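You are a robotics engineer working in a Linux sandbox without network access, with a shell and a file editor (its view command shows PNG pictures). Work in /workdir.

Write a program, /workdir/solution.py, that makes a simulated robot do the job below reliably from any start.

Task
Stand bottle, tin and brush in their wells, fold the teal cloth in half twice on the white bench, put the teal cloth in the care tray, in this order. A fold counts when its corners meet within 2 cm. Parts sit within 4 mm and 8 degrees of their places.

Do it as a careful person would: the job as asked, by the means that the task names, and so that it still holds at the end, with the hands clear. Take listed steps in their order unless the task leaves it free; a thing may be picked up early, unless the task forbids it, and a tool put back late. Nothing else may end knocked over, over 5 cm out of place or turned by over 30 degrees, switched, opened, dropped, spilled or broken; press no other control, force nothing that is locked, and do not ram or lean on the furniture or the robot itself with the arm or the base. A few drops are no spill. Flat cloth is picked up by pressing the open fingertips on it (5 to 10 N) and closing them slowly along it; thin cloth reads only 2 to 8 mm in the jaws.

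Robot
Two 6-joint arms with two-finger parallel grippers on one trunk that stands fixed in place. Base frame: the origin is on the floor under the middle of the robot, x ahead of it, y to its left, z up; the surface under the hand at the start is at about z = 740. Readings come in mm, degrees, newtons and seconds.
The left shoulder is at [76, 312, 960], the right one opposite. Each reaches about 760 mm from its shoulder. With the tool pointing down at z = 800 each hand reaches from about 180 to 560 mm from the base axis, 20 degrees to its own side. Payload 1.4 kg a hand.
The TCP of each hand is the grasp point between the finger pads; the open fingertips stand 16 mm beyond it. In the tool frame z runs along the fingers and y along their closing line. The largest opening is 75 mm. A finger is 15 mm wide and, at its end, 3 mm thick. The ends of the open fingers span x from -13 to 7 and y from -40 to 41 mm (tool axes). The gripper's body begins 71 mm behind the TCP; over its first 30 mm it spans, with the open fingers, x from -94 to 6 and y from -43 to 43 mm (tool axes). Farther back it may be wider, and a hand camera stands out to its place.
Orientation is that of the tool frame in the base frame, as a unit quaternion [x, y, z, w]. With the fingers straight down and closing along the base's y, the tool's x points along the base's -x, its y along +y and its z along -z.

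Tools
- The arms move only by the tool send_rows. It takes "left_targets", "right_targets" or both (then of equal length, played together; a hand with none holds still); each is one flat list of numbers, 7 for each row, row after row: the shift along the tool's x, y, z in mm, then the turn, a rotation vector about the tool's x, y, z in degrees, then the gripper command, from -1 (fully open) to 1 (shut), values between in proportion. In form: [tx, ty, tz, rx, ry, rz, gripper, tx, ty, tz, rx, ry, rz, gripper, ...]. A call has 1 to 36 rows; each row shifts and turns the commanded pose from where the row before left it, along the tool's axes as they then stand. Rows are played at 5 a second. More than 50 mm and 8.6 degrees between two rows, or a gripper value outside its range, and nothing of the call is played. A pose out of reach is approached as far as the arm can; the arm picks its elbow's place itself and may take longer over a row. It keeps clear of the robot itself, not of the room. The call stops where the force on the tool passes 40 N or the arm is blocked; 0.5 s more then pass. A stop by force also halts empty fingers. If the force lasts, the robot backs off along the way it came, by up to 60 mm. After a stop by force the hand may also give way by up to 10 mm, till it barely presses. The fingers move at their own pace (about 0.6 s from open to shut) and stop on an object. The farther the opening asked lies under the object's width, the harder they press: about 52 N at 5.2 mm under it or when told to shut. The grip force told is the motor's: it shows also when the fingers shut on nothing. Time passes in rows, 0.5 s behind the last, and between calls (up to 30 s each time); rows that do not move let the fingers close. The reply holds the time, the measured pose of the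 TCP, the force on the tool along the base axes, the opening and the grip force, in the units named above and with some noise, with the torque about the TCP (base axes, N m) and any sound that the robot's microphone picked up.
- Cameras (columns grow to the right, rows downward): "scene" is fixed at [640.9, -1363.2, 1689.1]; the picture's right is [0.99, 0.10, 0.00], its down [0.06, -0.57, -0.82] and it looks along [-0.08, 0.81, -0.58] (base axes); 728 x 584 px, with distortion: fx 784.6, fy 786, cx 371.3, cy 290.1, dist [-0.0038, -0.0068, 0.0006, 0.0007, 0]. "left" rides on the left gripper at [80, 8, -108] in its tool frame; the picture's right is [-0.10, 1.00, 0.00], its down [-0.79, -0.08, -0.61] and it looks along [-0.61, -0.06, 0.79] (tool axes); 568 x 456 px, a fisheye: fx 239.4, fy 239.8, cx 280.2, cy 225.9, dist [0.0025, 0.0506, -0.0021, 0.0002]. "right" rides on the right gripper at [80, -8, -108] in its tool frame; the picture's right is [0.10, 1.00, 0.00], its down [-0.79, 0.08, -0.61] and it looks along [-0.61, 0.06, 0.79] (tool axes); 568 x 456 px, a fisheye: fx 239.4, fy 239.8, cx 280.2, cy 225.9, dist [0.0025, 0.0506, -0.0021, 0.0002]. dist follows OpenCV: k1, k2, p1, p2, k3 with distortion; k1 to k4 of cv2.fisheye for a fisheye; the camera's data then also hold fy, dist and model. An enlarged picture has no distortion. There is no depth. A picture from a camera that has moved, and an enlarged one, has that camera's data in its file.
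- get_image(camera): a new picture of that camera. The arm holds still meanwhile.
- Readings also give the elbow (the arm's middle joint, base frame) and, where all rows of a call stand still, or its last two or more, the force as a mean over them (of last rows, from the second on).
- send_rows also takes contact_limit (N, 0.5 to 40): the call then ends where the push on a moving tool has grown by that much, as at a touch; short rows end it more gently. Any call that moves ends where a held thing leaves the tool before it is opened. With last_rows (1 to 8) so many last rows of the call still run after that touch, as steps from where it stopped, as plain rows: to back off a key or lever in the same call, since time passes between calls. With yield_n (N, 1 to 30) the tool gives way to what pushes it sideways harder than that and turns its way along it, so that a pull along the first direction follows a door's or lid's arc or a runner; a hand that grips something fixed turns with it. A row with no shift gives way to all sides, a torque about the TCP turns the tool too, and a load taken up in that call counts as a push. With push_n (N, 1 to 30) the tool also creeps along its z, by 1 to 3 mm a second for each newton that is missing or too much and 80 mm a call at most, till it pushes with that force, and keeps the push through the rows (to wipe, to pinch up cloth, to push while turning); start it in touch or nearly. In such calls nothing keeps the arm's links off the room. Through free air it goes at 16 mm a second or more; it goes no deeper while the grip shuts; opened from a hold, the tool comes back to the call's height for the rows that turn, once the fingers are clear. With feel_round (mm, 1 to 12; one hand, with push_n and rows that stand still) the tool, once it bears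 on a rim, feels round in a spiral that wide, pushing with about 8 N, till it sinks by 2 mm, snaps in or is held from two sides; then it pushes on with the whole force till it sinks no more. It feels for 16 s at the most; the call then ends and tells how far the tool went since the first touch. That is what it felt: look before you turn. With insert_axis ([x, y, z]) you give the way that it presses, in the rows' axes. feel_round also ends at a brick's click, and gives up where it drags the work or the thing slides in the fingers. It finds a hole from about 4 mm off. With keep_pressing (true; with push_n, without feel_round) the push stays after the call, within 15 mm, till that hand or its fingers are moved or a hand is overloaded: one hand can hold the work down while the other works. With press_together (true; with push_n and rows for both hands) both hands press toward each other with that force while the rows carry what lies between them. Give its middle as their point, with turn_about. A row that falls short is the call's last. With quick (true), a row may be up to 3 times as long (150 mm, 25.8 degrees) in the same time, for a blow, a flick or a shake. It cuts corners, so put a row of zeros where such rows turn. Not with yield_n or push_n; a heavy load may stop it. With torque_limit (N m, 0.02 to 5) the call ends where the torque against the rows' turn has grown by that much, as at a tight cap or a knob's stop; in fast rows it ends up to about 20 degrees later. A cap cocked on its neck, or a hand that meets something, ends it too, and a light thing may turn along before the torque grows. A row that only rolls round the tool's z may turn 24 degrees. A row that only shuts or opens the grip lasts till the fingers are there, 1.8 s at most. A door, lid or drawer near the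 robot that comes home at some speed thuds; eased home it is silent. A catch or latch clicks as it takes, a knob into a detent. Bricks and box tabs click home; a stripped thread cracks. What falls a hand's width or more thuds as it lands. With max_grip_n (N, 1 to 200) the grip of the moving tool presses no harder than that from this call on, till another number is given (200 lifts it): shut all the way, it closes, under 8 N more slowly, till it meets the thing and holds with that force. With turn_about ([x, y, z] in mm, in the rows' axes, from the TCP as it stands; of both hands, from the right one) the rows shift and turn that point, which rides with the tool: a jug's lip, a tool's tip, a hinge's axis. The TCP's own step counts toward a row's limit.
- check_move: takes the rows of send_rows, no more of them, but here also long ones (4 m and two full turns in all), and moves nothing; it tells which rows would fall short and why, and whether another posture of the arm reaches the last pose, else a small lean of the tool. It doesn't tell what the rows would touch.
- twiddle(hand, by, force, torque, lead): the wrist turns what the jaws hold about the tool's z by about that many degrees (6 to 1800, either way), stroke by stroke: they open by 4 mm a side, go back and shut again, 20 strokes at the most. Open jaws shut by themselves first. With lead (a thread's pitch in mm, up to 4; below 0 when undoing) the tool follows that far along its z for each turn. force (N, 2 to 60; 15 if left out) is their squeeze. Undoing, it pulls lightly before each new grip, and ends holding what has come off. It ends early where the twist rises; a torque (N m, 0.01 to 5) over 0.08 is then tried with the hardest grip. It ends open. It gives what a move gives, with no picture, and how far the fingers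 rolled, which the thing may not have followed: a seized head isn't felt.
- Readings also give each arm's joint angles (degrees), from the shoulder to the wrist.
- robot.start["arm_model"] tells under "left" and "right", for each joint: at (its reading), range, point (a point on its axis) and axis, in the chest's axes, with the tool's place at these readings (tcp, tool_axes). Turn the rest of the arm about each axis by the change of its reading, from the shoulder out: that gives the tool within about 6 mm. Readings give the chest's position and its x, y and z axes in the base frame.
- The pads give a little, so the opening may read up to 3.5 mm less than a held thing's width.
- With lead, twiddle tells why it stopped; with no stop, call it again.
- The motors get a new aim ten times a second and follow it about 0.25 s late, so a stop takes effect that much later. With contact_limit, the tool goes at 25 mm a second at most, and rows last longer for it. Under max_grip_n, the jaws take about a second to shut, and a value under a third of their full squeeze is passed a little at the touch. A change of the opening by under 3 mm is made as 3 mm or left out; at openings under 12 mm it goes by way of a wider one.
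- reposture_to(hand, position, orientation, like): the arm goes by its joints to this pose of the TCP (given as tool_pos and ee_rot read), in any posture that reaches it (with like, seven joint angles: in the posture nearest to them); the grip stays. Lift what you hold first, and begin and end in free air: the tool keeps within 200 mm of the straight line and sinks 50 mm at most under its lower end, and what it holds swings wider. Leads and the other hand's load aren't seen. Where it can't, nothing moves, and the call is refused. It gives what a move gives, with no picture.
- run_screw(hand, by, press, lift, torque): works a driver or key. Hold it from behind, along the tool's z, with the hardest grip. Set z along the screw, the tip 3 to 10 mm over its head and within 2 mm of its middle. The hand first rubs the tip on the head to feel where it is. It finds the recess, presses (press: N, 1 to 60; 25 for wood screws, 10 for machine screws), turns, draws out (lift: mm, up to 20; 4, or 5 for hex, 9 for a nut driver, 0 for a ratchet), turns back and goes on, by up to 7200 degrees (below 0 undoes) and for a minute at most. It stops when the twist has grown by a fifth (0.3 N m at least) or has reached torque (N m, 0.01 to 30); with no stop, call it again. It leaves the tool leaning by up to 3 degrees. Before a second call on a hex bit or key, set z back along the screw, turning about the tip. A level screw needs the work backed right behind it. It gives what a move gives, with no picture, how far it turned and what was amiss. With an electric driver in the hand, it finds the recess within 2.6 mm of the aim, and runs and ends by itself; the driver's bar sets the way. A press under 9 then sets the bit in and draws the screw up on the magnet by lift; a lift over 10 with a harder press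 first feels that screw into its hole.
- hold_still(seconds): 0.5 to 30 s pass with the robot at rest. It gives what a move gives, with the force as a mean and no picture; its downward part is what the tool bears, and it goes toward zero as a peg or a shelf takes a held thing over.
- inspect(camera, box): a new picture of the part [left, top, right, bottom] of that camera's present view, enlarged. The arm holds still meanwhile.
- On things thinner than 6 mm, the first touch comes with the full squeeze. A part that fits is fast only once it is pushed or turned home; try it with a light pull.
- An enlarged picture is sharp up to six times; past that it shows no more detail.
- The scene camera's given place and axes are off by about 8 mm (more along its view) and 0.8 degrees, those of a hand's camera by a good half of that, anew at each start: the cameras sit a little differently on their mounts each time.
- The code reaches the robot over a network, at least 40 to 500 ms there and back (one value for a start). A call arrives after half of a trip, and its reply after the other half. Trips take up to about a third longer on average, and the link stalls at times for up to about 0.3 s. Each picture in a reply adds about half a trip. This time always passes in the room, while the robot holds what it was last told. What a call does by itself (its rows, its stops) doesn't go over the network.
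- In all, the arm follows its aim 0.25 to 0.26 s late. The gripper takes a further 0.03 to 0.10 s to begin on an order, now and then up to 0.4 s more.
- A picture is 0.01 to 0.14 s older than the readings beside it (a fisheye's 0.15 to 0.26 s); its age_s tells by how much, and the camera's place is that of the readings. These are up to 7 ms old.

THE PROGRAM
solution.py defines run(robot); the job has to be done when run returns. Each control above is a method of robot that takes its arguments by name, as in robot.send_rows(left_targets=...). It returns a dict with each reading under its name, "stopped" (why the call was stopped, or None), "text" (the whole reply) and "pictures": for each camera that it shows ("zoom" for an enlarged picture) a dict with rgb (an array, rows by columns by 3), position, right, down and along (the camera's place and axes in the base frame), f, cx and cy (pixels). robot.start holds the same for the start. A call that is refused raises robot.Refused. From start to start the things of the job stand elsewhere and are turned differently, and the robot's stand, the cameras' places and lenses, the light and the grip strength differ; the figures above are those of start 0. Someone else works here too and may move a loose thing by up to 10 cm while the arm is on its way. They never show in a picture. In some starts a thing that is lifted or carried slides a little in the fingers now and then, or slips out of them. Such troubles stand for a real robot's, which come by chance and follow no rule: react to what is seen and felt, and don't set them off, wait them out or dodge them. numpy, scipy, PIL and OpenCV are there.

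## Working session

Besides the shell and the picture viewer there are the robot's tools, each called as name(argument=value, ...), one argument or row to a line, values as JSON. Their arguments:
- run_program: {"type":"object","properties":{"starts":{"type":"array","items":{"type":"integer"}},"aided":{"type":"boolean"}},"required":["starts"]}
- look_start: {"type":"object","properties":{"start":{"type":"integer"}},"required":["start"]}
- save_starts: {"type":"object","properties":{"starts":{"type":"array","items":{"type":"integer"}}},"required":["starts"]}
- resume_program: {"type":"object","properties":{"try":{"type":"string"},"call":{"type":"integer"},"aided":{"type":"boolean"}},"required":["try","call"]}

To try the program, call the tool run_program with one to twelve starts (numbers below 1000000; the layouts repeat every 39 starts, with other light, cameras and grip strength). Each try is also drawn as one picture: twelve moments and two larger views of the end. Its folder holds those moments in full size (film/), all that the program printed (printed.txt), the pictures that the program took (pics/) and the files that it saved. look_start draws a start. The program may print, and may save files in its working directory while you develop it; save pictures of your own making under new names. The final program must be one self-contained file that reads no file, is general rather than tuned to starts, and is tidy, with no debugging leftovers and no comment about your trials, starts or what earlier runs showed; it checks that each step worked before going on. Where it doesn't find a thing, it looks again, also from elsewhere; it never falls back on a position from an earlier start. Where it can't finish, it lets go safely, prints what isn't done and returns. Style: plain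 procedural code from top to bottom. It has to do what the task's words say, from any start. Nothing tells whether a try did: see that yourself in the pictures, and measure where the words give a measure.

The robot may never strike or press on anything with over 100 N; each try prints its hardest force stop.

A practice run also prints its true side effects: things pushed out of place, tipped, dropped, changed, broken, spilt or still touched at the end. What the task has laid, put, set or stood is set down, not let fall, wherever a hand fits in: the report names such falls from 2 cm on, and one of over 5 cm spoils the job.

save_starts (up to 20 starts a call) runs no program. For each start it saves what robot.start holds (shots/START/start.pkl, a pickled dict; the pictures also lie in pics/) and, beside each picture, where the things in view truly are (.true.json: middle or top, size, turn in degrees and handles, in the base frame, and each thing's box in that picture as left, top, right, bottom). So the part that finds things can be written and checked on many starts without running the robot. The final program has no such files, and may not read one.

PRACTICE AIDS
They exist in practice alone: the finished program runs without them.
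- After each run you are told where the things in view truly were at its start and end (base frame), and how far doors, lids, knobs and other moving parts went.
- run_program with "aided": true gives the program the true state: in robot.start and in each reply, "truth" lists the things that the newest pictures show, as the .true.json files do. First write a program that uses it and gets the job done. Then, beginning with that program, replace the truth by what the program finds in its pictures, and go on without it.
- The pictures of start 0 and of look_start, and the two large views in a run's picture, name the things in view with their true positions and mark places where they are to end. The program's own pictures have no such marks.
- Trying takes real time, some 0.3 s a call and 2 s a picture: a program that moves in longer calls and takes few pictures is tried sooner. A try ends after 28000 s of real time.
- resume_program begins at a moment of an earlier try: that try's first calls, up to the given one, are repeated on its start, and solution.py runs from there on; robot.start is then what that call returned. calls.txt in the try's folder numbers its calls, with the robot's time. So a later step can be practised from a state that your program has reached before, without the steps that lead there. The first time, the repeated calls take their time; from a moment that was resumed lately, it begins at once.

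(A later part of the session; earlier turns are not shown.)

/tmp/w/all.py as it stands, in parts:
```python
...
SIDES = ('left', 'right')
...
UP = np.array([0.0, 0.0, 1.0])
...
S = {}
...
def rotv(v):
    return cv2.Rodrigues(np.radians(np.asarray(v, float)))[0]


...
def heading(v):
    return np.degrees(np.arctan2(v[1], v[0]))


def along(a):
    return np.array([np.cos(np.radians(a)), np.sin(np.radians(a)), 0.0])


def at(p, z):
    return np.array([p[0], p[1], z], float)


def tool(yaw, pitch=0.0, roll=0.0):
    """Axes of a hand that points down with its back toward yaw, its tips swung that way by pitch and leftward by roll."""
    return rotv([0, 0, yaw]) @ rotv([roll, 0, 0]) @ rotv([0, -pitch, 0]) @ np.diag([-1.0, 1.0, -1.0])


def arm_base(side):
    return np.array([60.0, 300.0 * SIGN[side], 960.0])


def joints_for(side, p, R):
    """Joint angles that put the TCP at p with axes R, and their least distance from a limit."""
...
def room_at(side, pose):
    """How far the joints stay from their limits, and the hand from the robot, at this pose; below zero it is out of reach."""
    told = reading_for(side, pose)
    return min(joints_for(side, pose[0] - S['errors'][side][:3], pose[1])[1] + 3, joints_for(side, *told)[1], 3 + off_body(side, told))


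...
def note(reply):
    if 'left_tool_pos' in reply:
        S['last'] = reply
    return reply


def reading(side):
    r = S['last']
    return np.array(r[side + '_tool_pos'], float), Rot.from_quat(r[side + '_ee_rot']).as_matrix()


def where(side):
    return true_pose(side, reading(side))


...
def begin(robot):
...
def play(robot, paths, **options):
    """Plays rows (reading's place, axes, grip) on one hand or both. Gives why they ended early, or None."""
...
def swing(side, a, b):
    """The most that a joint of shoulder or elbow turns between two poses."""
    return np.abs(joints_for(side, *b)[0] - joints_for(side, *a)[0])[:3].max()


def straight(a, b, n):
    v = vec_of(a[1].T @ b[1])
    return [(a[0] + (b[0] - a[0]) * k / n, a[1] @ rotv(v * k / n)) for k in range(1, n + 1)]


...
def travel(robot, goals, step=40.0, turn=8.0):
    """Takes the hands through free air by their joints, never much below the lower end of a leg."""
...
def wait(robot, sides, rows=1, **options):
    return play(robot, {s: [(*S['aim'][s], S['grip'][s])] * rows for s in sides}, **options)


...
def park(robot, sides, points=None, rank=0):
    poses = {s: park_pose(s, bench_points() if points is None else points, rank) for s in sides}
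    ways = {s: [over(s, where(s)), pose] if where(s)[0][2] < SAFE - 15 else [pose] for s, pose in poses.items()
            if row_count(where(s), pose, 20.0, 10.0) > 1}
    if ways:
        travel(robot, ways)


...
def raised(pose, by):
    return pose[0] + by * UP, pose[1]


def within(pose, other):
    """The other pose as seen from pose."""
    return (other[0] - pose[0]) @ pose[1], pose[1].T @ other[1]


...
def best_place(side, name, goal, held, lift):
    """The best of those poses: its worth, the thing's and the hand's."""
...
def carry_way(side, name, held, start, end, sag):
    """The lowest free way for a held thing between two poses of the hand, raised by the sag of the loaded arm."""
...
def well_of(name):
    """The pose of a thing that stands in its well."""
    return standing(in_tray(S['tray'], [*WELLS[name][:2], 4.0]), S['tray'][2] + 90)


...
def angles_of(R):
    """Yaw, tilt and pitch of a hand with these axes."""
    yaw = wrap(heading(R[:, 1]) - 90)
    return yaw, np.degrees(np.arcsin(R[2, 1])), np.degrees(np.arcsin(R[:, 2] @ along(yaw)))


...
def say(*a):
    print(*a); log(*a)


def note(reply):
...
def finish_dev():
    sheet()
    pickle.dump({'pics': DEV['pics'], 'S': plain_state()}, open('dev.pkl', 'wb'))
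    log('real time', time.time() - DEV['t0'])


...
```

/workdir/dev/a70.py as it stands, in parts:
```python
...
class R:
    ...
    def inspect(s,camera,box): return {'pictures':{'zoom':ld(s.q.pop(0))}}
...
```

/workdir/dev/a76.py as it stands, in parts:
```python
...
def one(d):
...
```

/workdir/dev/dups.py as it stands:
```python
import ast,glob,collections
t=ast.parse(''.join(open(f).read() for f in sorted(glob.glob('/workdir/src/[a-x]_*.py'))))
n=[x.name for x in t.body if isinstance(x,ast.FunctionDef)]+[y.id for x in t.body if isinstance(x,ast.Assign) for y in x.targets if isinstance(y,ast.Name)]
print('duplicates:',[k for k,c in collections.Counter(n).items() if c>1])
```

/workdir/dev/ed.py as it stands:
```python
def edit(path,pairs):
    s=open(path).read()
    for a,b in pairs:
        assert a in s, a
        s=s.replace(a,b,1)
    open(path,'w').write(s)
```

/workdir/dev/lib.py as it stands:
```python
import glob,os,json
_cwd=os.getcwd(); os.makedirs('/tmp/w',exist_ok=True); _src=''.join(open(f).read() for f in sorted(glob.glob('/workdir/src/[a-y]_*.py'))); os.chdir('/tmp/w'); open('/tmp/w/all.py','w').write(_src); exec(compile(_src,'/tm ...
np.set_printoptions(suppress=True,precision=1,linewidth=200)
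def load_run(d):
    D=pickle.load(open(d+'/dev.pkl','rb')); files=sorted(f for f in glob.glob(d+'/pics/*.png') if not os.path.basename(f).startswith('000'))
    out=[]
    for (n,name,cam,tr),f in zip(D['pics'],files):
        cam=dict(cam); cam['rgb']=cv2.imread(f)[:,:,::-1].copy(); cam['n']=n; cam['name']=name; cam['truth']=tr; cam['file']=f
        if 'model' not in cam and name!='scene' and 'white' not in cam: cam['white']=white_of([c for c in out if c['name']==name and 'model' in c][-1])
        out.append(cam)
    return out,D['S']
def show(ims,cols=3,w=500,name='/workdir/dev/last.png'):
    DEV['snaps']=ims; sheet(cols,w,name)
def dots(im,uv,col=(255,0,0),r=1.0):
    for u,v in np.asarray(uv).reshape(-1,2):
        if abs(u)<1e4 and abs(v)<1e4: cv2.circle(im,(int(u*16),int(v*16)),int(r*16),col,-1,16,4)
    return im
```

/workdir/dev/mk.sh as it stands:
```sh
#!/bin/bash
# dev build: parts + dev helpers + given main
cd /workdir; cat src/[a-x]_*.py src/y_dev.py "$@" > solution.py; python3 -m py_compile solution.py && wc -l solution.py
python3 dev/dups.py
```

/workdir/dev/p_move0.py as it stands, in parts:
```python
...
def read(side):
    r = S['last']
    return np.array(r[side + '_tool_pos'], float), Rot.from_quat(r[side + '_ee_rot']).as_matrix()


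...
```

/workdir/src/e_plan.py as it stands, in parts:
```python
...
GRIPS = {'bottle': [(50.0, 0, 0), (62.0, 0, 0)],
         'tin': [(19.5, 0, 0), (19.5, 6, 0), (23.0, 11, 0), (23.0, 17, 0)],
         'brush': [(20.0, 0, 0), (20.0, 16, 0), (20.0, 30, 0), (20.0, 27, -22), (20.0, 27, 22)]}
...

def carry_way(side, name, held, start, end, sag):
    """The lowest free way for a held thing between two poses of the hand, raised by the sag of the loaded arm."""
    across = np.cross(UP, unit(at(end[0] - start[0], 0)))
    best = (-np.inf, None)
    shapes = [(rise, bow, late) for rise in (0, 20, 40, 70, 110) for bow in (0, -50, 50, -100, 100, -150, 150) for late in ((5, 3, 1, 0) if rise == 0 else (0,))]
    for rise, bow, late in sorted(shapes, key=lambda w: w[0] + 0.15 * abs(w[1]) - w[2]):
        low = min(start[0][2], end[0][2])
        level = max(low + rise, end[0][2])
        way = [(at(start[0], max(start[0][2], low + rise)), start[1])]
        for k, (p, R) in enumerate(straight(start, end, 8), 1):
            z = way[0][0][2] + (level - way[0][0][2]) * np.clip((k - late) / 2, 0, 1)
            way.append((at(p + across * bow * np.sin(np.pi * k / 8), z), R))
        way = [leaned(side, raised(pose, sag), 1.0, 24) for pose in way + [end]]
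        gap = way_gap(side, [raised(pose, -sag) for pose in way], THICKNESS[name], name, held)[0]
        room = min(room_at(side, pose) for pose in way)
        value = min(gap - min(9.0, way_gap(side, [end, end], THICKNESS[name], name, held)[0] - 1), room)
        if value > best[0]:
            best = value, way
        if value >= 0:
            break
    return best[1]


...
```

```bash
cd /workdir; for n in 38 32; do echo == $n; awk '/shoved/{f=1} f' runs/103_start$n/log.txt | grep -v "picture" | cut -c1-210 | head -60; done
```

```text
== 38
shoved [773.0, 140.0, 756.0] r 717.7830181265489
spot tin scene False [781.  130.5 740. ] 0.9987666896480571
  FIT free tin [0.93] foot [780.9 130.  739.7] tilt [-0.1  0. ]  true [773.0, 140.0, 756.0] tilt 0 err [  7.9 -10.   -0.3]
PLAN tin left 3.116504981174426 [780.9 130.  739.7] [386.1 -11.9 741.5]
  #58 t85.4 l n1 p[319.  300.  999.2] d[-0.6  0.2 -0.5] dR[ 0.  -0.1  0.4] F[ 1.8 -0.3  0.5] w75.0 g0.1  
  #59 t89.3 l n16 p[719.1 146.4 915.8] d[-2.5  2.5  0.8] dR[0.  0.4 0.4] F[-2.5  0.4 -0.5] w75.0 g0.1  
  #60 t90.2 l n1 p[719.1 146.4 915.9] d[-1.8  1.7  0.6] dR[0.  0.3 0.3] F[-3.2  1.1 -0.4] w75.0 g0.2  
  FIT free tin [0.9] foot [781.  128.8 739.5] tilt [-0. -0.]  true [773.0, 140.0, 756.0] tilt 0 err [  8.  -11.2  -0.5]
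  #63 t92.3 l n4 p[720.6 144.  809.4] d[-1.3  1.2  6.3] dR[-0.  -0.3  0.2] F[ 2.3 -1.3  1.2] w75.0 g0.0  
  #64 t93.3 l n1 p[720.6 144.1 809.5] d[-0.9  1.   4.5] dR[-0.  -0.2  0.1] F[1.7 0.9 0.8] w75.0 g0.2  
  FIT free tin [0.87] foot [775.2 129.8 740.4] tilt [-0.2  0. ]  true [773.0, 140.0, 756.0] tilt 0 err [  2.1 -10.2   0.4]
  #67 t95.3 l n3 p[740.8 137.1 783.9] d[-0.5  0.1  2.7] dR[-0.  -0.8  0.2] F[-9.4  1.7  1.7] w75.0 g0.0  
  #68 t96.2 l n1 p[747.1 136.4 771.5] d[-3.8  0.8 -4.2] dR[0.2 0.2 0.3] F[-12.4   3.3   1.5] w75.0 g0.1  
  FIT free tin [0.63] foot [781.5 128.1 739.2] tilt [-0.2 -0.6]  true [773.0, 140.0, 756.0] tilt 0 err [  8.5 -12.1  -0.8]
  #70 t97.7 l n2 p[758.7 133.5 778.9] d[-1.3  0.3 -0.9] dR[0.  0.2 0. ] F[-16.4   3.6   2.9] w75.0 g0.1  
  #71 t98.6 l n1 p[758.2 132.7 774.2] d[-1.1 -0.5 -3.4] dR[-0.1  0.2 -0.1] F[ 0.7 -0.5  0.1] w75.0 g0.1  
  #72 t100.0 l n1 p[757.8 132.8 774.2] d[-1.4 -0.4 -3.5] dR[-0.   0.4 -0.1] F[-0.1 -0.3 -0.2] w0.0 g42.0  
  #73 t101.1 l n2 p[757.9 132.8 774.1] d[-1.4 -0.4 -3.5] dR[-0.1  0.3  0. ] F[ 1.  -0.1 -0.1] w0.0 g42.8  
  #74 t102.6 l n2 p[757.9 132.9 775.3] d[-1.4 -0.3 -2.3] dR[-0.1  0.3  0. ] F[-3.6  0.4 -0.1] w75.0 g0.0  
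  #75 t104.3 l n5 p[721.6 140.4 796.9] d[-0.7 -1.  -5. ] dR[ 0.1  0.5 -0.1] F[14.4 -3.1 -4. ] w75.0 g0.0  
  #76 t108.7 l n18 p[323.1 301.3 996.4] d[ 3.3  1.4 -3.6] dR[-0.2  0.1 -0.1] F[ 5.1 -0.9  3.5] w75.0 g0.1  
spot tin scene False [797.5 129.  740. ] 0.9998181811246005
  FIT free tin [0.92] foot [797.6 127.9 739.9] tilt [-0.1  0.1]  true [790.0, 138.0, 756.0] tilt 0 err [  7.6 -10.   -0.1]
PLAN tin left -5.0 [797.6 127.9 739.9] [386.1 -11.9 741.5]
  #79 t115.2 l n1 p[323.1 301.3 996.2] d[ 2.3  1.  -2.8] dR[-0.1  0.1 -0. ] F[ 1.2 -0.6  0.6] w75.0 g0.0  
  #80 t119.4 l n17 p[735.9 143.8 916.6] d[-1.   1.7  1.7] dR[ 0.1 -0.1  0.3] F[-3.9  1.3 -0.1] w75.0 g0.1  
  #81 t120.3 l n1 p[735.9 143.8 916.7] d[-0.7  1.2  1.3] dR[ 0.1 -0.1  0.2] F[-3.7  0.6 -0.9] w75.0 g0.0  
  FIT free tin [0.91] foot [797.7 126.7 739.3] tilt [0. 0.]  true [790.0, 138.0, 756.0] tilt 0 err [  7.7 -11.3  -0.7]
  #84 t122.5 l n4 p[737.5 140.1 807. ] d[ 0.4 -0.8  6.6] dR[ 0.  -0.5  0.2] F[ 1.7 -0.2  1.1] w75.0 g0.0  
  #85 t123.4 l n1 p[737.5 140.2 807.3] d[ 0.3 -0.5  4.9] dR[ 0.  -0.3  0.1] F[-0.7  0.4  0.5] w75.0 g0.0  
  FIT free tin [0.89] foot [791.7 127.3 740.1] tilt [-0.1  0.1]  true [790.0, 138.0, 756.0] tilt 0 err [  1.7 -10.6   0.1]
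  #88 t125.4 l n3 p[754.6 137.2 782.5] d[-1.4  1.1  3. ] dR[ 0.  -0.3  0.1] F[-15.8   4.2   4.2] w75.0 g0.0  
  #89 t126.5 l n2 p[766.6 132.4 772.9] d[-1.6  0.3 -1.5] dR[ 0.1  0.  -0. ] F[-16.8   3.1   2.7] w75.0 g0.1  
  FIT free tin [0.0] foot [791.7 127.3 740.1] tilt [-0.1  0.1]  true [790.0, 138.0, 756.0] tilt 0 err [  1.7 -10.6   0.1]
  #91 t128.6 l n5 p[729.2 141.1 792.7] d[-0.6  0.1 -5. ] dR[ 0.1  0.6 -0. ] F[13.2 -3.1 -3.9] w75.0 g0.1  
  #92 t132.9 l n18 p[322.1 297.8 997.2] d[ 2.2 -2.3 -2.7] dR[-0.  -0.1 -0.5] F[ 6.3 -1.6  3.6] w75.0 g0.1  
spot tin scene False [797.5 129.  740. ] 0.9998181811246005
  FIT free tin [0.92] foot [797.6 127.9 739.9] tilt [-0.1  0.1]  true [790.0, 138.0, 756.0] tilt 0 err [  7.6 -10.   -0.1]
PLAN tin left -10.0 [797.6 127.9 739.9] [386.1 -11.9 741.5]
  #95 t139.5 l n1 p[322.  297.8 997.2] d[ 1.5 -1.6 -1.9] dR[-0.1 -0.1 -0.3] F[ 1.7 -0.7  0.9] w75.0 g0.0  
  #96 t143.6 l n17 p[735.8 144.7 916.6] d[-1.1  2.6  1.7] dR[-0.1 -0.1  0.3] F[-6.3  1.1 -0.5] w75.0 g0.1  
  #97 t144.6 l n1 p[735.8 144.7 916.8] d[-0.7  1.8  1.4] dR[-0.1 -0.   0.2] F[-4.   1.8  0. ] w75.0 g0.1  
  FIT free tin [0.9] foot [797.8 126.7 739. ] tilt [ 0. -0.]  true [790.0, 138.0, 756.0] tilt 0 err [  7.8 -11.3  -1. ]
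  #100 t146.8 l n4 p[739.9 141.  804.7] d[2.8 0.2 4.5] dR[-0.1 -0.2  0.1] F[ 8.  -0.8 -0.5] w75.0 g0.1  
  #101 t147.7 l n1 p[739.8 141.1 804.3] d[1.8 0.3 2.8] dR[-0.1 -0.   0.1] F[ 0.1 -1.   0.8] w75.0 g0.1  
  FIT free tin [0.91] foot [791.9 127.7 740. ] tilt [-0.2  0. ]  true [790.0, 138.0, 756.0] tilt 0 err [  1.8 -10.2   0. ]
  #104 t149.8 l n3 p[755.6 136.  782.4] d[1.  0.2 0.9] dR[-0.1 -0.2  0. ] F[-15.9   3.5   2.8] w75.0 g0.0  
  #105 t150.9 l n2 p[762.9 134.2 771.7] d[-2.9  0.8 -4.7] dR[0.1 0.2 0. ] F[-16.2   4.8   2.4] w75.0 g0.0  
  FIT free tin [0.56] foot [796.9 126.3 740.4] tilt [-0.6 -0.2]  true [790.0, 138.0, 756.0] tilt 0 err [  6.8 -11.8   0.4]
  #107 t152.3 l n1 p[776.6 131.5 787.2] d[2.1 0.3 6.5] dR[-0.2 -1.1  0.1] F[-14.8   2.6   3.4] w75.0 g0.1  
  #108 t153.3 l n1 p[767.9 132.1 765.8] d[-3.1  0.5 -6.7] dR[-0.   0.6 -0.2] F[-7.6  1.8  0.6] w75.0 g0.1  
  #109 t154.6 l n1 p[767.3 132.  765.4] d[-3.6  0.3 -7.1] dR[ 0.3  0.6 -0.2] F[-1.9  1.1  0.4] w0.0 g40.4  
  #110 t155.7 l n2 p[767.4 132.  765.5] d[-3.5  0.3 -7. ] dR[ 0.3  0.6 -0.2] F[-1.7  0.3 -0.4] w0.0 g40.4  
  #111 t157.3 l n2 p[768.4 131.6 770.3] d[-2.6  0.  -2.1] dR[ 0.2  0.3 -0.1] F[-7.3  2.   1.8] w75.0 g0.0  
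  #112 t159.2 l n6 p[732.1 139.5 793.8] d[-0.1 -0.8 -1.8] dR[-0.1 -0.2  0.1] F[13.4 -2.3 -2.9] w75.0 g0.0  
  #113 t163.5 l n18 p[323.6 302.6 996.5] d[ 3.8  2.7 -3.5] dR[-0.1  0.1 -0.2] F[ 4.3 -1.3  1.9] w75.0 g0.1  
spot tin scene False [799.  130.5 740. ] 0.9983761356710554
  FIT free tin [0.94] foot [800.6 128.6 739.7] tilt [-0.1 -0. ]  true [793.0, 139.0, 756.0] tilt 0 err [  7.5 -10.4  -0.3]
PLAN tin left -15.965580265387757 [800.6 128.6 739.7] [386.1 -11.9 741.5]
tin False
== 32
shoved [732.0, 384.0, 756.0] r 706.1271821708818
spot tin scene False [734.5 378.  740. ] 0.9981958799893622
  FIT free tin [0.94] foot [735.2 378.1 739.7] tilt [0. 0.]  true [732.0, 384.0, 756.0] tilt 0 err [ 3.2 -5.9 -0.3]
PLAN tin left 5.93092246087407 [735.2 378.1 739.7] [433.5  27.7 741.5]
  #58 t75.8 l n1 p[ 253.8  299.5 1004.1] d[ 2.5 -0.3  3.1] dR[-0.2  0.4  0.3] F[-0.3  0.7  0.2] w75.0 g0.0  
  #59 t79.6 l n16 p[680.  353.4 914. ] d[-1.3 -3.2 -0.8] dR[-0.2  0.8 -0.4] F[8.1 0.  2.3] w75.0 g0.1  
  #60 t80.4 l n1 p[680.5 353.5 914.5] d[-0.4 -2.1 -0.1] dR[-0.1  0.5 -0.3] F[6.4 0.9 1.1] w75.0 g0.0  
  FIT free tin [0.92] foot [740.7 381.6 743. ] tilt [-0.1 -0.4]  true [732.0, 384.0, 756.0] tilt 0 err [ 8.7 -2.5  3. ]
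  #63 t81.9 l n3 p[684.6 357.9 806.8] d[-2.1 -2.1 -3. ] dR[-0.2  0.5 -0. ] F[12.6 -0.4 -1.4] w75.0 g0.0  
  #64 t82.6 l n1 p[680.4 358.5 799.7] d[-6.1 -0.9 -8.8] dR[-0.1  1.3  0.1] F[-5.5  0.3 -0.3] w75.0 g0.1  
  FIT free tin [0.89] foot [737.9 379.9 741.9] tilt [-0.3 -0.3]  true [732.0, 384.0, 756.0] tilt 0 err [ 5.8 -4.2  1.9]
  #67 t84.1 l n3 p[705.9 368.3 787. ] d[ -6.1   0.2 -10.5] dR[-0.1  1.9  0.2] F[-0.4 -0.9  0.5] w75.0 g0.0  
  #68 t85.1 l n1 p[712.1 370.7 775.2] d[ -9.4   0.2 -15.7] dR[-0.2  2.4  0.1] F[10.4 -0.5 -3.2] w75.0 g0.1  
  FIT free tin [0.0] foot [737.9 379.9 741.9] tilt [-0.3 -0.3]  true [732.0, 384.0, 756.0] tilt 0 err [ 5.8 -4.2  1.9]
  #70 t86.8 l n5 p[686.5 360.6 815.7] d[ 7.   2.4 10.4] dR[ 0.2 -2.4 -0.1] F[ 6.9  0.  -1. ] w75.0 g0.1  
  #71 t91.3 l n19 p[252.4 300.3 998. ] d[ 2.1  0.4 -2.4] dR[ 0.5 -0.9  0.3] F[-2.9 -0.2 -3.1] w75.0 g0.0  
spot tin scene False [734.5 378.  740. ] 0.9981958799893622
  FIT free tin [0.94] foot [735.2 378.1 739.7] tilt [0. 0.]  true [732.0, 384.0, 756.0] tilt 0 err [ 3.2 -5.9 -0.3]
PLAN tin left 5.066165020844599 [735.2 378.1 739.7] [433.5  27.7 741.5]
  #74 t97.0 l n1 p[252.2 300.3 998. ] d[ 1.3  0.3 -1.7] dR[ 0.4 -0.6  0.2] F[-0.5  0.1  0.5] w75.0 g0.1  
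  #75 t100.8 l n16 p[677.3 385.  927.9] d[ 0.  -1.6 12.6] dR[ 0.1 -0.5  0.2] F[6.  2.1 2.9] w75.0 g0.1  
  #76 t101.6 l n1 p[678.6 385.9 926.7] d[ 1.4 -0.2  7.4] dR[ 0.2 -0.9  0.1] F[ 5.1 -0.4  2. ] w75.0 g0.0  
  FIT free tin [0.89] foot [740.5 380.7 743.6] tilt [-0.2 -0.1]  true [732.0, 384.0, 756.0] tilt 0 err [ 8.4 -3.3  3.6]
  #79 t103.3 l n4 p[683.3 387.9 812. ] d[ 0.6 -1.2  1.4] dR[ 0.1 -0.4  0.2] F[-0.5 -0.3  0.9] w75.0 g0.0  
  #80 t104.1 l n1 p[683.3 387.8 812.3] d[ 0.4 -1.   1.2] dR[ 0.1 -0.3  0.1] F[-0.4 -0.9  1.3] w75.0 g0.1  
  FIT free tin [0.84] foot [735.2 382.1 742.7] tilt [-0.2 -0.2]  true [732.0, 384.0, 756.0] tilt 0 err [ 3.1 -2.   2.7]
  #83 t105.5 l n3 p[697.9 387.8 782.4] d[-3.1 -0.4 -5.5] dR[-0.2  1.  -0. ] F[-2.1 -0.7  1.3] w75.0 g0.1  
  #84 t106.6 l n2 p[705.1 387.2 771.7] d[ -9.4   0.9 -14.6] dR[-0.4  2.5 -0. ] F[-0.7  0.3  1.8] w75.0 g0.1  
  FIT free tin [0.13] foot [729.2 382.5 741.5] tilt [-0.3  0. ]  true [732.0, 384.0, 756.0] tilt 0 err [-2.9 -1.5  1.4]
  #86 t108.4 l n5 p[680.5 391.9 814.1] d[ 9.6 -0.2 11.3] dR[ 0.4 -3.3 -0.1] F[-2.5 -0.5 -1. ] w75.0 g0.1  
  #87 t112.6 l n18 p[252.  301.8 994. ] d[ 1.6  1.6 -6.9] dR[ 0.1 -1.9  0.1] F[-1.8 -1.6 -1.9] w75.0 g0.0  
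spot tin scene False [734.5 378.  740. ] 0.9981958799893622
  FIT free tin [0.94] foot [735.2 378.1 739.7] tilt [0. 0.]  true [732.0, 384.0, 756.0] tilt 0 err [ 3.2 -5.9 -0.3]
PLAN tin left -5.0 [735.2 378.1 739.7] [433.5  27.7 741.5]
  #90 t118.3 l n1 p[251.5 301.3 994. ] d[ 0.6  0.7 -4.8] dR[ 0.1 -1.2 -0.2] F[ 0.3  0.7 -0.2] w75.0 g0.1  
  #91 t122.3 l n17 p[686.7 383.4 923.2] d[ 0.9 -1.8  7.6] dR[ 0.4 -1.4  0. ] F[ 1.3 -0.4  2.1] w75.0 g0.1  
  #92 t123.1 l n1 p[686.6 383.5 923.3] d[ 0.6 -1.2  5.4] dR[ 0.2 -1.   0. ] F[4.1 0.5 1.3] w75.0 g0.0  
  FIT free tin [0.9] foot [738.3 380.1 742.3] tilt [-0.2 -0.1]  true [732.0, 384.0, 756.0] tilt 0 err [ 6.2 -3.9  2.3]
  #95 t124.8 l n4 p[689.9 385.7 808.6] d[ 0.9 -1.6  5.8] dR[ 0.2 -0.5 -0.2] F[2.1 0.8 1.6] w75.0 g0.0  
  #96 t125.5 l n1 p[690.1 385.7 809. ] d[ 0.8 -1.1  4.5] dR[ 0.1 -0.5 -0. ] F[ 0.4 -0.7  1.3] w75.0 g0.0  
  FIT free tin [0.88] foot [734.3 381.4 741.9] tilt [-0.2 -0. ]  true [732.0, 384.0, 756.0] tilt 0 err [ 2.3 -2.6  1.9]
  #99 t127.0 l n3 p[709.3 386.8 778.1] d[-0.2  0.5 -1.2] dR[-0.1  0.  -0.4] F[3.  0.1 1.3] w75.0 g0.0  
  #100 t128.0 l n2 p[715.2 385.  767.3] d[-6.1  1.8 -9.7] dR[-0.1  1.6 -0.4] F[ 4.2  1.1 -0.7] w75.0 g0.1  
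  FIT free tin [0.2] foot [723.9 379.3 739.7] tilt [-0.2 -0.2]  true [732.0, 384.0, 756.0] tilt 0 err [-8.2 -4.8 -0.3]
  #102 t129.8 l n5 p[697.8 390.5 831.6] d[20.1  0.9 34.5] dR[ 1.4 -6.3  0.2] F[ 5.9 -1.1  3.3] w75.0 g0.1  
  #103 t134.0 l n18 p[ 255.2  305.7 1007.1] d[5.1 4.9 9.3] dR[-1.5  4.7 -0.3] F[ 1.7  1.8 -2.8] w75.0 g0.2  
spot tin scene False [734.5 378.  740. ] 0.9981958799893622
  FIT free tin [0.94] foot [735.2 378.1 739.7] tilt [0. 0.]  true [732.0, 384.0, 756.0] tilt 0 err [ 3.2 -5.9 -0.3]
PLAN tin left -5.0 [735.2 378.1 739.7] [433.5  27.7 741.5]
  #106 t139.8 l n1 p[ 254.7  305.6 1006.5] d[3.1 3.3 6. ] dR[-1.   3.4 -0.2] F[1.5 0.6 0.2] w75.0 g0.1  
  #107 t143.8 l n17 p[685.1 360.6 903.4] d[ -5.2   0.6 -10.7] dR[-1.   3.3 -0.4] F[ 6.  -0.3  2.2] w75.0 g0.0  
  #108 t144.6 l n1 p[683.1 360.7 899.4] d[ -5.8   0.5 -11.3] dR[-0.7  2.8 -0.2] F[5.9 0.6 1.5] w75.0 g0.1  
  FIT free tin [0.9] foot [740.2 378.7 743. ] tilt [-0.2 -0.3]  true [732.0, 384.0, 756.0] tilt 0 err [ 8.1 -5.4  3. ]
  #111 t146.3 l n4 p[685.5 361.1 787.8] d[ -9.6   0.5 -14.6] dR[-0.8  2.7 -0.2] F[-10.8  -0.7   2.3] w75.0 g0.0  
  #112 t147.1 l n1 p[685.5 360.8 788.2] d[-6.7  0.1 -9.8] dR[-0.6  1.9 -0.1] F[-2.2  0.6  0.5] w75.0 g0.0  
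  FIT free tin [0.9] foot [736.6 377.  741.4] tilt [-0.3 -0.4]  true [732.0, 384.0, 756.0] tilt 0 err [ 4.5 -7.2  1.4]
  #115 t148.6 l n3 p[710.9 363.3 776.9] d[ -9.8  -4.3 -16.1] dR[-0.7  2.6 -0.3] F[-9.4  0.3  2.1] w75.0 g0.1  
  #116 t149.5 l n2 p[719.8 373.  767.1] d[-13.9  -3.1 -24.5] dR[-0.6  3.7 -0.1] F[ 2.9 -0.2 -0.8] w75.0 g0.1  
  FIT free tin [0.24] foot [728.9 378.1 740. ] tilt [0.1 0. ]  true [732.0, 384.0, 756.0] tilt 0 err [-3.  -5.9  0. ]
  #118 t151.3 l n5 p[687.7 361.2 798.3] d[1.4 1.7 3.7] dR[-0.1 -1.4 -0.1] F[-11.9   0.7   2. ] w75.0 g0.0  
```

```bash
cd /workdir && awk '/errors/{f=1} f' runs/103_start13/log.txt | grep "PLAN\|FIT\|short\|seated\|spot" | cut -c1-220 | head -60
```

```text
spot brush scene False [686.5 126.  740. ] 0.9981427581129403
  FIT free brush [0.97] foot [686.6 126.7 740.1] tilt [-0.1 -2.4]  true [701.0, 131.0, 758.0] tilt 0 err [-14.4  -5.    0.1]
PLAN brush left 9.139471276397535 [686.6 126.7 740.1] [384.5 -15.8 741.5]
  FIT free brush [0.99] foot [684.2 129.6 742.8] tilt [-0.1 -1. ]  true [701.0, 131.0, 758.0] tilt 0 err [-16.9  -1.8   2.8]
  FIT free brush [0.98] foot [681.9 126.7 742.2] tilt [-0.  -0.7]  true [701.0, 131.0, 758.0] tilt 0 err [-19.1  -4.5   2.2]
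  FIT free brush [0.96] foot [683.5 128.7 741.6] tilt [-0.1 -0.5]  true [701.0, 131.0, 758.0] tilt 0 err [-17.5  -2.5   1.6]
  FIT held brush [0.93, 0.93] foot [682.5 144.  762.3] tilt [ 0.9 -0.9] change [ 6.8  1.4 -0.7] [0.4 0.  0.7] true [699.0, 147.0, 778.0] tilt 1 err [-16.2  -3.3   2.3]
  FIT held brush [0.82, 0.82] foot [386.3 -17.  767.1] tilt [-0.6  1.8] change [ 0.7 -0.3  0.5] [ 0.2 -1.8  0.2] true [400.0, -11.0, 783.0] tilt 1 err [-13.9  -5.4   2.1]
PLAN brush right 23.844029580222955 [385.8 -17.2 741.5] [ 493.2 -387.7  744. ]
  FIT free brush [1.0] foot [386.1 -12.8 741.8] tilt [ 0.  -0.9]  true [401.0, -9.0, 759.0] tilt 0 err [-14.9  -4.    0.8]
  FIT free brush [1.0] foot [386.5 -13.7 742.2] tilt [ 0.  -0.6]  true [401.0, -9.0, 759.0] tilt 0 err [-14.5  -4.9   1.2]
  FIT free brush [0.99] foot [385.7 -12.8 742.6] tilt [-0.  -0.6]  true [401.0, -9.0, 759.0] tilt 0 err [-15.3  -4.    1.6]
  FIT held brush [1.0, 1.0] foot [383.1 -14.3 762.5] tilt [0.5 0. ] change [ 1.2 -0.4  1.7] [ 0.1  0.3 -0.1] true [399.0, -10.0, 778.0] tilt 1 err [-15.8  -4.3   2.5]
     TEXT ['right hand out of reach, approached as far as the arm can: row 7 (row 7: joint 6 at its end (1 is at the shoulder); short by 3.0 mm and 2.0 degrees)']
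  FIT held brush [0.98, 0.98] foot [ 381.9 -134.6  767.1] tilt [-9.2 -3.5] change [-0.  -0.4 -0.8] [0.  0.1 0.1] true [392.0, -129.0, 784.0] tilt 10 err [-13.   -6.7   0.8]
  FIT held brush [0.98, 0.98] foot [ 381.9 -134.6  767.1] tilt [-9.2 -3.5] change [-0.  0. -0.] [0.1 0.  0. ] true [392.0, -129.0, 784.0] tilt 10 err [-13.   -6.7   0.8]
     TEXT ['right hand out of reach, approached as far as the arm can: row 6 (row 6: joint 6 at its end (1 is at the shoulder); short by 15.0 mm and 4.0 degrees)']
  FIT held brush [0.98, 0.98] foot [ 392.5 -130.6  770.9] tilt [-29.2 -13.5] change [-0.2 -0.1  0.5] [-0. -0. -0.] true [398.0, -129.0, 786.0] tilt 34 err [-14.7  -5.8  -0.2]
  FIT held brush [0.96, 0.96] foot [ 402.  -125.5  791.9] tilt [-44.  -20.9] change [-0.   0.3  0.3] [ 0.1 -0.  -0.2] true [403.0, -126.0, 802.0] tilt 59 err [-14.9  -6.   -0.6]
     TEXT ['right hand out of reach, approached as far as the arm can: row 2 (row 2: joint 6 at its end (1 is at the shoulder); short by 12.0 mm and 6.0 degrees)']
  FIT held brush [0.96, 0.96] foot [ 401.9 -125.7  791.7] tilt [-44. -21.] change [0.1 0.1 0. ] [ 0.  0. -0.] true [403.0, -126.0, 802.0] tilt 59 err [-14.9  -6.3  -0.8]
  FIT held brush [0.98, 0.98] foot [ 401.9 -125.7  791.7] tilt [-44. -21.] change [ 0.  0. -0.] [ 0. -0.  0.] true [403.0, -126.0, 802.0] tilt 59 err [-14.9  -6.3  -0.8]
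     TEXT ['right hand out of reach, approached as far as the arm can: row 4 (row 4: joint 4, 6 at its end (1 is at the shoulder); short by 1.0 mm and 3.0 degrees)']
  FIT held brush [0.98, 0.98] foot [ 405.5 -123.6  796.2] tilt [-47.7 -22.8] change [ 0.1 -0.4 -0.3] [-0.1 -0.   0. ] true [405.0, -124.0, 804.0] tilt 68 err [-14.5  -6.7  -0.8]
  FIT held brush [0.98, 0.98] foot [ 405.5 -123.6  796.2] tilt [-47.7 -22.7] change [ 0. -0. -0.] [-0.1 -0.   0. ] true [405.0, -124.0, 804.0] tilt 68 err [-14.5  -6.7  -0.9]
     TEXT ['right hand out of reach, approached as far as the arm can: row 1 (row 1: joint 4, 6 at its end (1 is at the shoulder); short by 15.0 mm and 6.0 degrees)']
  FIT held brush [0.98, 0.98] foot [ 406.1 -123.   799.1] tilt [-47.9 -22.8] change [-1.1  0.7 -0.3] [0.  0.1 0. ] true [405.0, -124.0, 806.0] tilt 68 err [-13.9  -6.1  -0.1]
  FIT held brush [0.96, 0.96] foot [ 406.1 -123.   799.1] tilt [-47.9 -22.8] change [ 0. -0.  0.] [-0. -0. -0.] true [405.0, -124.0, 806.0] tilt 68 err [-13.9  -6.1  -0.1]
     TEXT ['right hand out of reach, approached as far as the arm can: row 1 (row 1: joint 4, 6 at its end (1 is at the shoulder); short by 2.0 mm and 4.0 degrees)']
  FIT held brush [0.96, 0.96] foot [ 406.6 -122.6  800.8] tilt [-48.  -22.8] change [-0.1 -0.2 -0.1] [ 0. -0. -0.] true [406.0, -124.0, 808.0] tilt 69 err [-14.5  -5.7  -0.5]
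  FIT held brush [0.98, 0.98] foot [ 406.6 -122.6  800.8] tilt [-48.  -22.8] change [ 0. -0. -0.] [-0. -0. -0.] true [406.0, -124.0, 808.0] tilt 69 err [-14.5  -5.7  -0.5]
     TEXT ['right hand out of reach, approached as far as the arm can: row 1 (row 1: joint 4, 6 at its end (1 is at the shoulder); short by 14.0 mm and 4.0 degrees)']
  FIT held brush [1.0, 1.0] foot [ 407.5 -122.5  804.3] tilt [-48.2 -22.9] change [ 0.9 -0.1 -0. ] [ 0.  -0.1 -0.1] true [406.0, -123.0, 811.0] tilt 69 err [-13.7  -6.6  -0.1]
  FIT held brush [0.96, 0.96] foot [ 407.5 -122.4  804.3] tilt [-48.2 -22.9] change [ 0.  0. -0.] [0. 0. 0.] true [406.0, -123.0, 811.0] tilt 69 err [-13.7  -6.6  -0.1]
     TEXT ['right hand out of reach, approached as far as the arm can: row 1 (row 1: joint 4, 6 at its end (1 is at the shoulder); short by 14.0 mm and 4.0 degrees)']
  FIT held brush [1.0, 1.0] foot [ 408.6 -121.6  811.5] tilt [-48.5 -23. ] change [ 0.2 -0.1 -0.1] [ 0. -0. -0.] true [408.0, -123.0, 819.0] tilt 70 err [-14.6  -5.8  -1.2]
  FIT held brush [0.98, 0.98] foot [ 408.6 -121.6  811.5] tilt [-48.5 -23. ] change [0. 0. 0.] [0. 0. 0.] true [408.0, -123.0, 819.0] tilt 70 err [-14.6  -5.8  -1.2]
     TEXT ['right hand out of reach, approached as far as the arm can: row 1 (row 1: joint 4, 6 at its end (1 is at the shoulder); short by 17.0 mm and 6.0 degrees)']
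  FIT held brush [0.98, 0.98] foot [ 408.2 -121.4  812.9] tilt [-48.5 -23. ] change [-0.3 -0.   0.3] [-0.1  0.   0. ] true [407.0, -123.0, 820.0] tilt 70 err [-14.1  -5.7  -0.8]
  FIT held brush [1.0, 1.0] foot [ 408.2 -121.4  812.9] tilt [-48.5 -23. ] change [-0. -0.  0.] [-0.1  0.  -0. ] true [407.0, -123.0, 820.0] tilt 70 err [-14.1  -5.7  -0.9]
     TEXT ['right hand out of reach, approached as far as the arm can: row 1 (row 1: joint 4, 6 at its end (1 is at the shoulder); short by 18.0 mm and 6.0 degrees)']
  FIT held brush [0.98, 0.98] foot [ 409.6 -121.2  817.5] tilt [-48.7 -23.1] change [ 0.2  0.1 -0. ] [ 0. -0. -0.] true [408.0, -122.0, 824.0] tilt 71 err [-13.7  -6.4  -0.4]
  FIT held brush [1.0, 1.0] foot [ 409.6 -121.2  817.5] tilt [-48.7 -23.1] change [0. 0. 0.] [ 0.1 -0.  -0. ] true [408.0, -122.0, 824.0] tilt 71 err [-13.7  -6.4  -0.4]
     TEXT ['right hand out of reach, approached as far as the arm can: row 1 (row 1: joint 4, 6 at its end (1 is at the shoulder); short by 16.0 mm and 6.0 degrees)']
  FIT held brush [0.98, 0.98] foot [ 410.1 -120.4  821.7] tilt [-48.8 -23.2] change [ 0.1 -0.2 -0.1] [-0.   0.2 -0. ] true [409.0, -122.0, 828.0] tilt 71 err [-14.2  -5.7  -0.4]
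  FIT held brush [1.0, 1.0] foot [ 410.1 -120.4  821.6] tilt [-48.8 -23.2] change [-0. -0.  0.] [ 0. -0.  0.] true [409.0, -122.0, 828.0] tilt 71 err [-14.2  -5.7  -0.4]
     TEXT ['right hand out of reach, approached as far as the arm can: row 1 (row 1: joint 4, 6 at its end (1 is at the shoulder); short by 14.0 mm and 6.0 degrees)']
  FIT held brush [0.98, 0.98] foot [ 409.5 -120.3  822.6] tilt [-48.9 -23.3] change [-0.1 -0.4  0.1] [-0.1 -0.1  0. ] true [408.0, -122.0, 829.0] tilt 71 err [-13.8  -5.6  -0.5]
     TEXT ['right hand out of reach, approached as far as the arm can: row 2 (row 2: joint 4, 6 at its end (1 is at the shoulder); short by 6.0 mm and 0.0 degrees)']
     TEXT ['right hand out of reach, approached as far as the arm can: row 2 (row 2: joint 4, 6 at its end (1 is at the shoulder); short by 6.0 mm and 1.0 degrees)']
     TEXT ['right hand out of reach, approached as far as the arm can: row 3 (row 3: joint 4, 6 at its end (1 is at the shoulder); short by 6.0 mm and 0.0 degrees)']
     TEXT ['right hand out of reach, approached as far as the arm can: row 1 (row 1: joint 4, 6 at its end (1 is at the shoulder); short by 13.0 mm and 4.0 degrees)']
     TEXT ['right hand out of reach, approached as far as the arm can: row 7 (row 7: joint 3, 6 at its end (1 is at the shoulder); short by 19.0 mm and 1.0 degrees)']
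PLAN brush right 23.768090827719636 [ 412.3 -118.6  741.5] [ 493.  -387.7  744. ]
  FIT free brush [0.0] foot [ 412.3 -118.6  741.5] tilt [0. 0.]  true [453.0, -88.0, 756.0] tilt 90 err [-40.7 -30.6   3.5]
spot brush right False [444.8 -88.6 740. ] 0.9595373251043966
  FIT free brush [0.43] foot [439.4 -90.4 739.9] tilt [-0.2  0.6]  true [453.0, -88.0, 756.0] tilt 90 err [-13.7  -2.2   1.9]
spot brush right False [427.3 -78.6 740. ] 0.833795835487569
  FIT free brush [0.27] foot [427.8 -83.1 740.1] tilt [-0.  -0.1]  true [453.0, -88.0, 756.0] tilt 90 err [-25.2   4.8   2.1]
spot brush right False [463.6 -99.8 740. ] 0.6671031285425939
```

```bash
cd /workdir && cat > dev/a94.py <<'EOF'
exec(open('dev/lib.py').read())
cams,S0=load_run('runs/103_start13'); S.update(S0)
for c in cams:
    if 'tag' in c and c['tag'][0]=='held' and c['side']=='right':
        print(c['n'],c['hand'][0],np.round(angles_of(c['hand'][1])),joints_for('right',*c['reading']),heading(c['tag'][2][1][:,0]))
        hand=c['hand']; held=within(hand,c['tag'][2]); break
S['things']['brush']=c['tag'][2]
v,place,pose=best_place('right','brush',well_of('brush'),held,34)
print(v,pose[0],np.round(angles_of(pose[1])),joints_for('right',*pose))
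way=carry_way('right','brush',held,hand,raised(pose,34),3)
for w in way: print(w[0],np.round(angles_of(w[1])),joints_for('right',*w))
print(S['things'].keys())
EOF
python3 dev/a94.py
cat > dev/m46.py <<'EOF'


def watch(robot, tag, n=9):
    out = []
    for _ in range(n):
        note(robot.inspect(camera='left', box=[260, 200, 300, 240]))
        out.append('%.1f:%+.0f' % (S['last']['t'] % 100, (reading('left')[0] - S['aim']['left'][0])[2]))
    say(tag, 'room %.0f' % room_at('left', where('left')), ' '.join(out))


def run(robot):
    try:
        begin(robot)
        park(robot, SIDES)
        far = lambda r, z: (at(arm_base('left') + r * along(-20), z), tool(-20, 54))
        for r, how in ((690, 'fast'), (690, 'slow'), (702, 'fast'), (702, 'slow')):
            travel(robot, {'left': [far(r - 40, 950), far(r - 37, 866)]})
            wait(robot, ['left'], 2)
            watch(robot, 'before', 3)
            a, b = S['aim']['left'], far(r, 840)
            n = 4 if how == 'fast' else int(swing('left', a, b) / 1.5) + 1
            play(robot, {'left': [(*x, -1.0) for x in straight(a, b, n)]})
            say(r, how, n, 'swing %.0f' % swing('left', a, b), reading('left')[0] - S['aim']['left'][0])
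            watch(robot, 'at')
            wait(robot, ['left'], 10)
            watch(robot, 'later', 5)
    finally:
        finish_dev()
EOF
dev/mk.sh dev/m46.py
```

```text
96 [383.8 -15.7 797.4] [91.  1. 14.] (array([ 40.3,  43.9,  85.2,  40.8,  77.2, -48.2]), np.float64(29.72363127489359)) -89.46532364630434
23.852280626866953 [ 492.6 -386.3  778.9] [-90.   0.  14.] (array([-11.4,  47. ,  84. ,  46. , 104.2,  77.9]), np.float64(29.110202792223355))
[383.8 -15.7 800.4] [91.  1. 14.] (array([ 41.3,  41.6,  88.6,  40.8,  78.7, -48.5]), np.float64(31.390944495946933))
[360.7 -72.8 800.4] [113.   1.  15.] (array([ 37.1,  32.6, 103.8,  40.5,  75.8, -75.5]), np.float64(39.009785839768064))
[ 343.1 -128.3  808.2] [136.   0.  15.] (array([  31.4,   25. ,  113.9,   45.2,   75.9, -104.6]), np.float64(13.357558526651019))
[ 335.9 -180.7  815.9] [160. -16.  -3.] (array([  23.7,    3.4,  145.3,   18. ,   79.9, -135.3]), np.float64(-17.285726933521772))
[ 342.2 -229.2  815.9] [-178.   -5.   -9.] (array([  14.3,    2.1,  146.5,   21.8,   86.9, -166.5]), np.float64(-48.51265069875336))
[ 363.1 -273.4  815.9] [-159.    7.   -8.] (array([  5.1,   4.7, 143.7,  21.6,  94.7, 162.8]), np.float64(-44.79824350137514))
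[ 397.5 -313.6  815.9] [-137.   18.   -2.] (array([ -2.3,  10.4, 137.3,  18.2, 100.9, 133.2]), np.float64(-15.235569108497884))
[ 442.3 -350.8  815.9] [-112.    0.   15.] (array([ -7.7,  33.8,  97.7,  52.1, 104.1, 104.9]), np.float64(13.050082869987634))
[ 492.6 -386.3  815.9] [-90.   0.  14.] (array([-11.4,  43.5,  81.1,  52.4, 104.2,  77.9]), np.float64(27.684292706486914))
[ 492.6 -386.3  815.9] [-90.   0.  14.] (array([-11.4,  43.5,  81.1,  52.4, 104.2,  77.9]), np.float64(27.684292706486914))
dict_keys(['bottle', 'tin', 'brush'])
2504 solution.py
duplicates: []
```

run_program(
  starts=[32],
  aided=true,
)

```text
start 32: the program crashed; ended at 0 s after 0 calls; force stops 0; side effects: none; picture: runs/104_start32/film.png
truly, at the start (base frame, mm): polish bottle middle [495.0, 374.0, 797.0], turned 24.0 degrees; wax tin middle [687.0, 378.0, 756.0], turned -178.0 degrees; upholstery brush middle [445.0, 485.0, 758.0], turned -170.0 degrees; teal cloth middle [541.0, 135.0, 741.0], its own corners [[365.0, 313.0, 741.0], [367.0, -31.0, 741.0], [708.0, -36.0, 741.0], [707.0, 308.0, 741.0]], 100% lying open; white bench top [645.0, 135.0, 740.0], turned -90.0 degrees; care tray top [461.0, -175.0, 744.0], turned -90.0 degrees; care tray middle [495.0, -175.0, 752.0], turned -90.0 degrees
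truly, at the end (base frame, mm): polish bottle middle [495.0, 374.0, 797.0], turned 24.0 degrees; wax tin middle [687.0, 378.0, 756.0], turned -178.0 degrees; upholstery brush middle [445.0, 485.0, 758.0], turned -170.0 degrees; teal cloth middle [541.0, 135.0, 741.0], its own corners [[365.0, 313.0, 741.0], [367.0, -31.0, 741.0], [708.0, -36.0, 741.0], [707.0, 308.0, 741.0]], 100% lying open; white bench top [645.0, 135.0, 740.0], turned -90.0 degrees; care tray top [461.0, -175.0, 744.0], turned -90.0 degrees; care tray middle [495.0, -175.0, 752.0], turned -90.0 degrees
Traceback (most recent call last):
  File "solution.py", line 2490, in run
    park(robot, SIDES)
    ~~~~^^^^^^^^^^^^^^
  File "solution.py", line 675, in park
    poses = {s: park_pose(s, bench_points() if points is None else points, rank) for s in sides}
                ~~~~~~~~~^^^^^^^^^^^^^^^^^^^^^^^^^^^^^^^^^^^^^^^^^^^^^^^^^^^^^^^
  File "solution.py", line 662, in park_pose
    poses.sort(key=lambda pose: 0.01 * (abs(pose[0][1] - arm_base(side)[1]) - pose[0][0]) - min(hides(side, pose, points), 30))
    ~~~~~~~~~~^^^^^^^^^^^^^^^^^^^^^^^^^^^^^^^^^^^^^^^^^^^^^^^^^^^^^^^^^^^^^^^^^^^^^^^^^^^^^^^^^^^^^^^^^^^^^^^^^^^^^^^^^^^^^^^^^
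  File "solution.py", line 662, in <lambda>
    poses.sort(key=lambda pose: 0.01 * (abs(pose[0][1] - arm_base(side)[1]) - pose[0][0]) - min(hides(side, pose, points), 30))
                                                                                                ~~~~~^^^^^^^^^^^^^^^^^^^^
  File "solution.py", line 652, in hides
    eye = S['scene_view']['position']
          ~^^^^^^^^^^^^^^
KeyError: 'scene_view'
```

```bash
cd /workdir && python3 - <<'EOF'
import sys; sys.path.insert(0,'dev'); from ed import edit
edit('src/e_plan.py',[
("""def carry_way(side, name, held, start, end, sag):
""","""def swept(side, a, b, n):
    \"\"\"Poses on a straight line that turn the way round which the wrist can follow, even if that is the longer one.\"\"\"
    p, R = straight(a, b, 2)[0]
    spins = [joints_for(side, *pose)[0][5] for pose in (a, b, (p, R))]
    middle = p, (R if abs(spins[2] - np.mean(spins[:2])) < 90 else rotv(180 * UP) @ R)
    return straight(a, middle, n // 2) + straight(middle, b, n // 2)


def carry_way(side, name, held, start, end, sag):
"""),
("enumerate(straight(start, end, 8), 1)","enumerate(swept(side, start, end, 8), 1)"),
("'tin': [(19.5, 0, 0), (19.5, 6, 0), (23.0, 11, 0), (23.0, 17, 0)]","'tin': [(19.5, 0, 0), (19.5, 5, 0), (23.0, 6, 0)]"),
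])
EOF
python3 dev/a94.py; sed -i "s/        park(robot, SIDES)/        picture(robot, 'scene'); park(robot, SIDES)/" dev/m46.py; dev/mk.sh dev/m46.py
```

```text
96 [383.8 -15.7 797.4] [91.  1. 14.] (array([ 40.3,  43.9,  85.2,  40.8,  77.2, -48.2]), np.float64(29.72363127489359)) -89.46532364630434
23.852280626866953 [ 492.6 -386.3  778.9] [-90.   0.  14.] (array([-11.4,  47. ,  84. ,  46. , 104.2,  77.9]), np.float64(29.110202792223355))
[383.8 -15.7 800.4] [91.  1. 14.] (array([ 41.3,  41.6,  88.6,  40.8,  78.7, -48.5]), np.float64(31.390944495946933))
[397.4 -62.  800.4] [68.  0. 14.] (array([ 35.1,  37.3,  96.2,  34.5,  81.8, -32.1]), np.float64(35.19393295116759))
[ 411.  -108.4  808.2] [46.  0. 15.] (array([ 28.5,  33.6, 100.7,  32. ,  85.4, -16.5]), np.float64(37.44565183443946))
[ 424.6 -154.7  815.9] [23.  0. 15.] (array([ 21.6,  31.1, 102.8,  31.5,  89.3,  -1.3]), np.float64(38.51707896382929))
[ 438.2 -201.   815.9] [ 0.  0. 15.] (array([ 14.5,  30.7, 103.3,  31.6,  93.2,  13.7]), np.float64(38.78914629574997))
[ 451.8 -247.3  815.9] [-22.   0.  15.] (array([  7.5,  31.8, 101.4,  33.8,  96.9,  28.8]), np.float64(37.8148414156608))
[ 465.4 -293.7  815.9] [-45.   0.  15.] (array([  0.7,  34.3,  97.2,  38. , 100.1,  44.4]), np.float64(35.7004587545699))
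[ 479.  -340.   815.9] [-67.   0.  14.] (array([ -5.6,  38.1,  90.5,  44.2, 102.6,  60.8]), np.float64(32.37610465998477))
[ 492.6 -386.3  815.9] [-90.   0.  14.] (array([-11.4,  43.5,  81.1,  52.4, 104.2,  77.9]), np.float64(27.6842927064869))
[ 492.6 -386.3  815.9] [-90.   0.  14.] (array([-11.4,  43.5,  81.1,  52.4, 104.2,  77.9]), np.float64(27.684292706486914))
dict_keys(['bottle', 'tin', 'brush'])
2512 solution.py
duplicates: []
```

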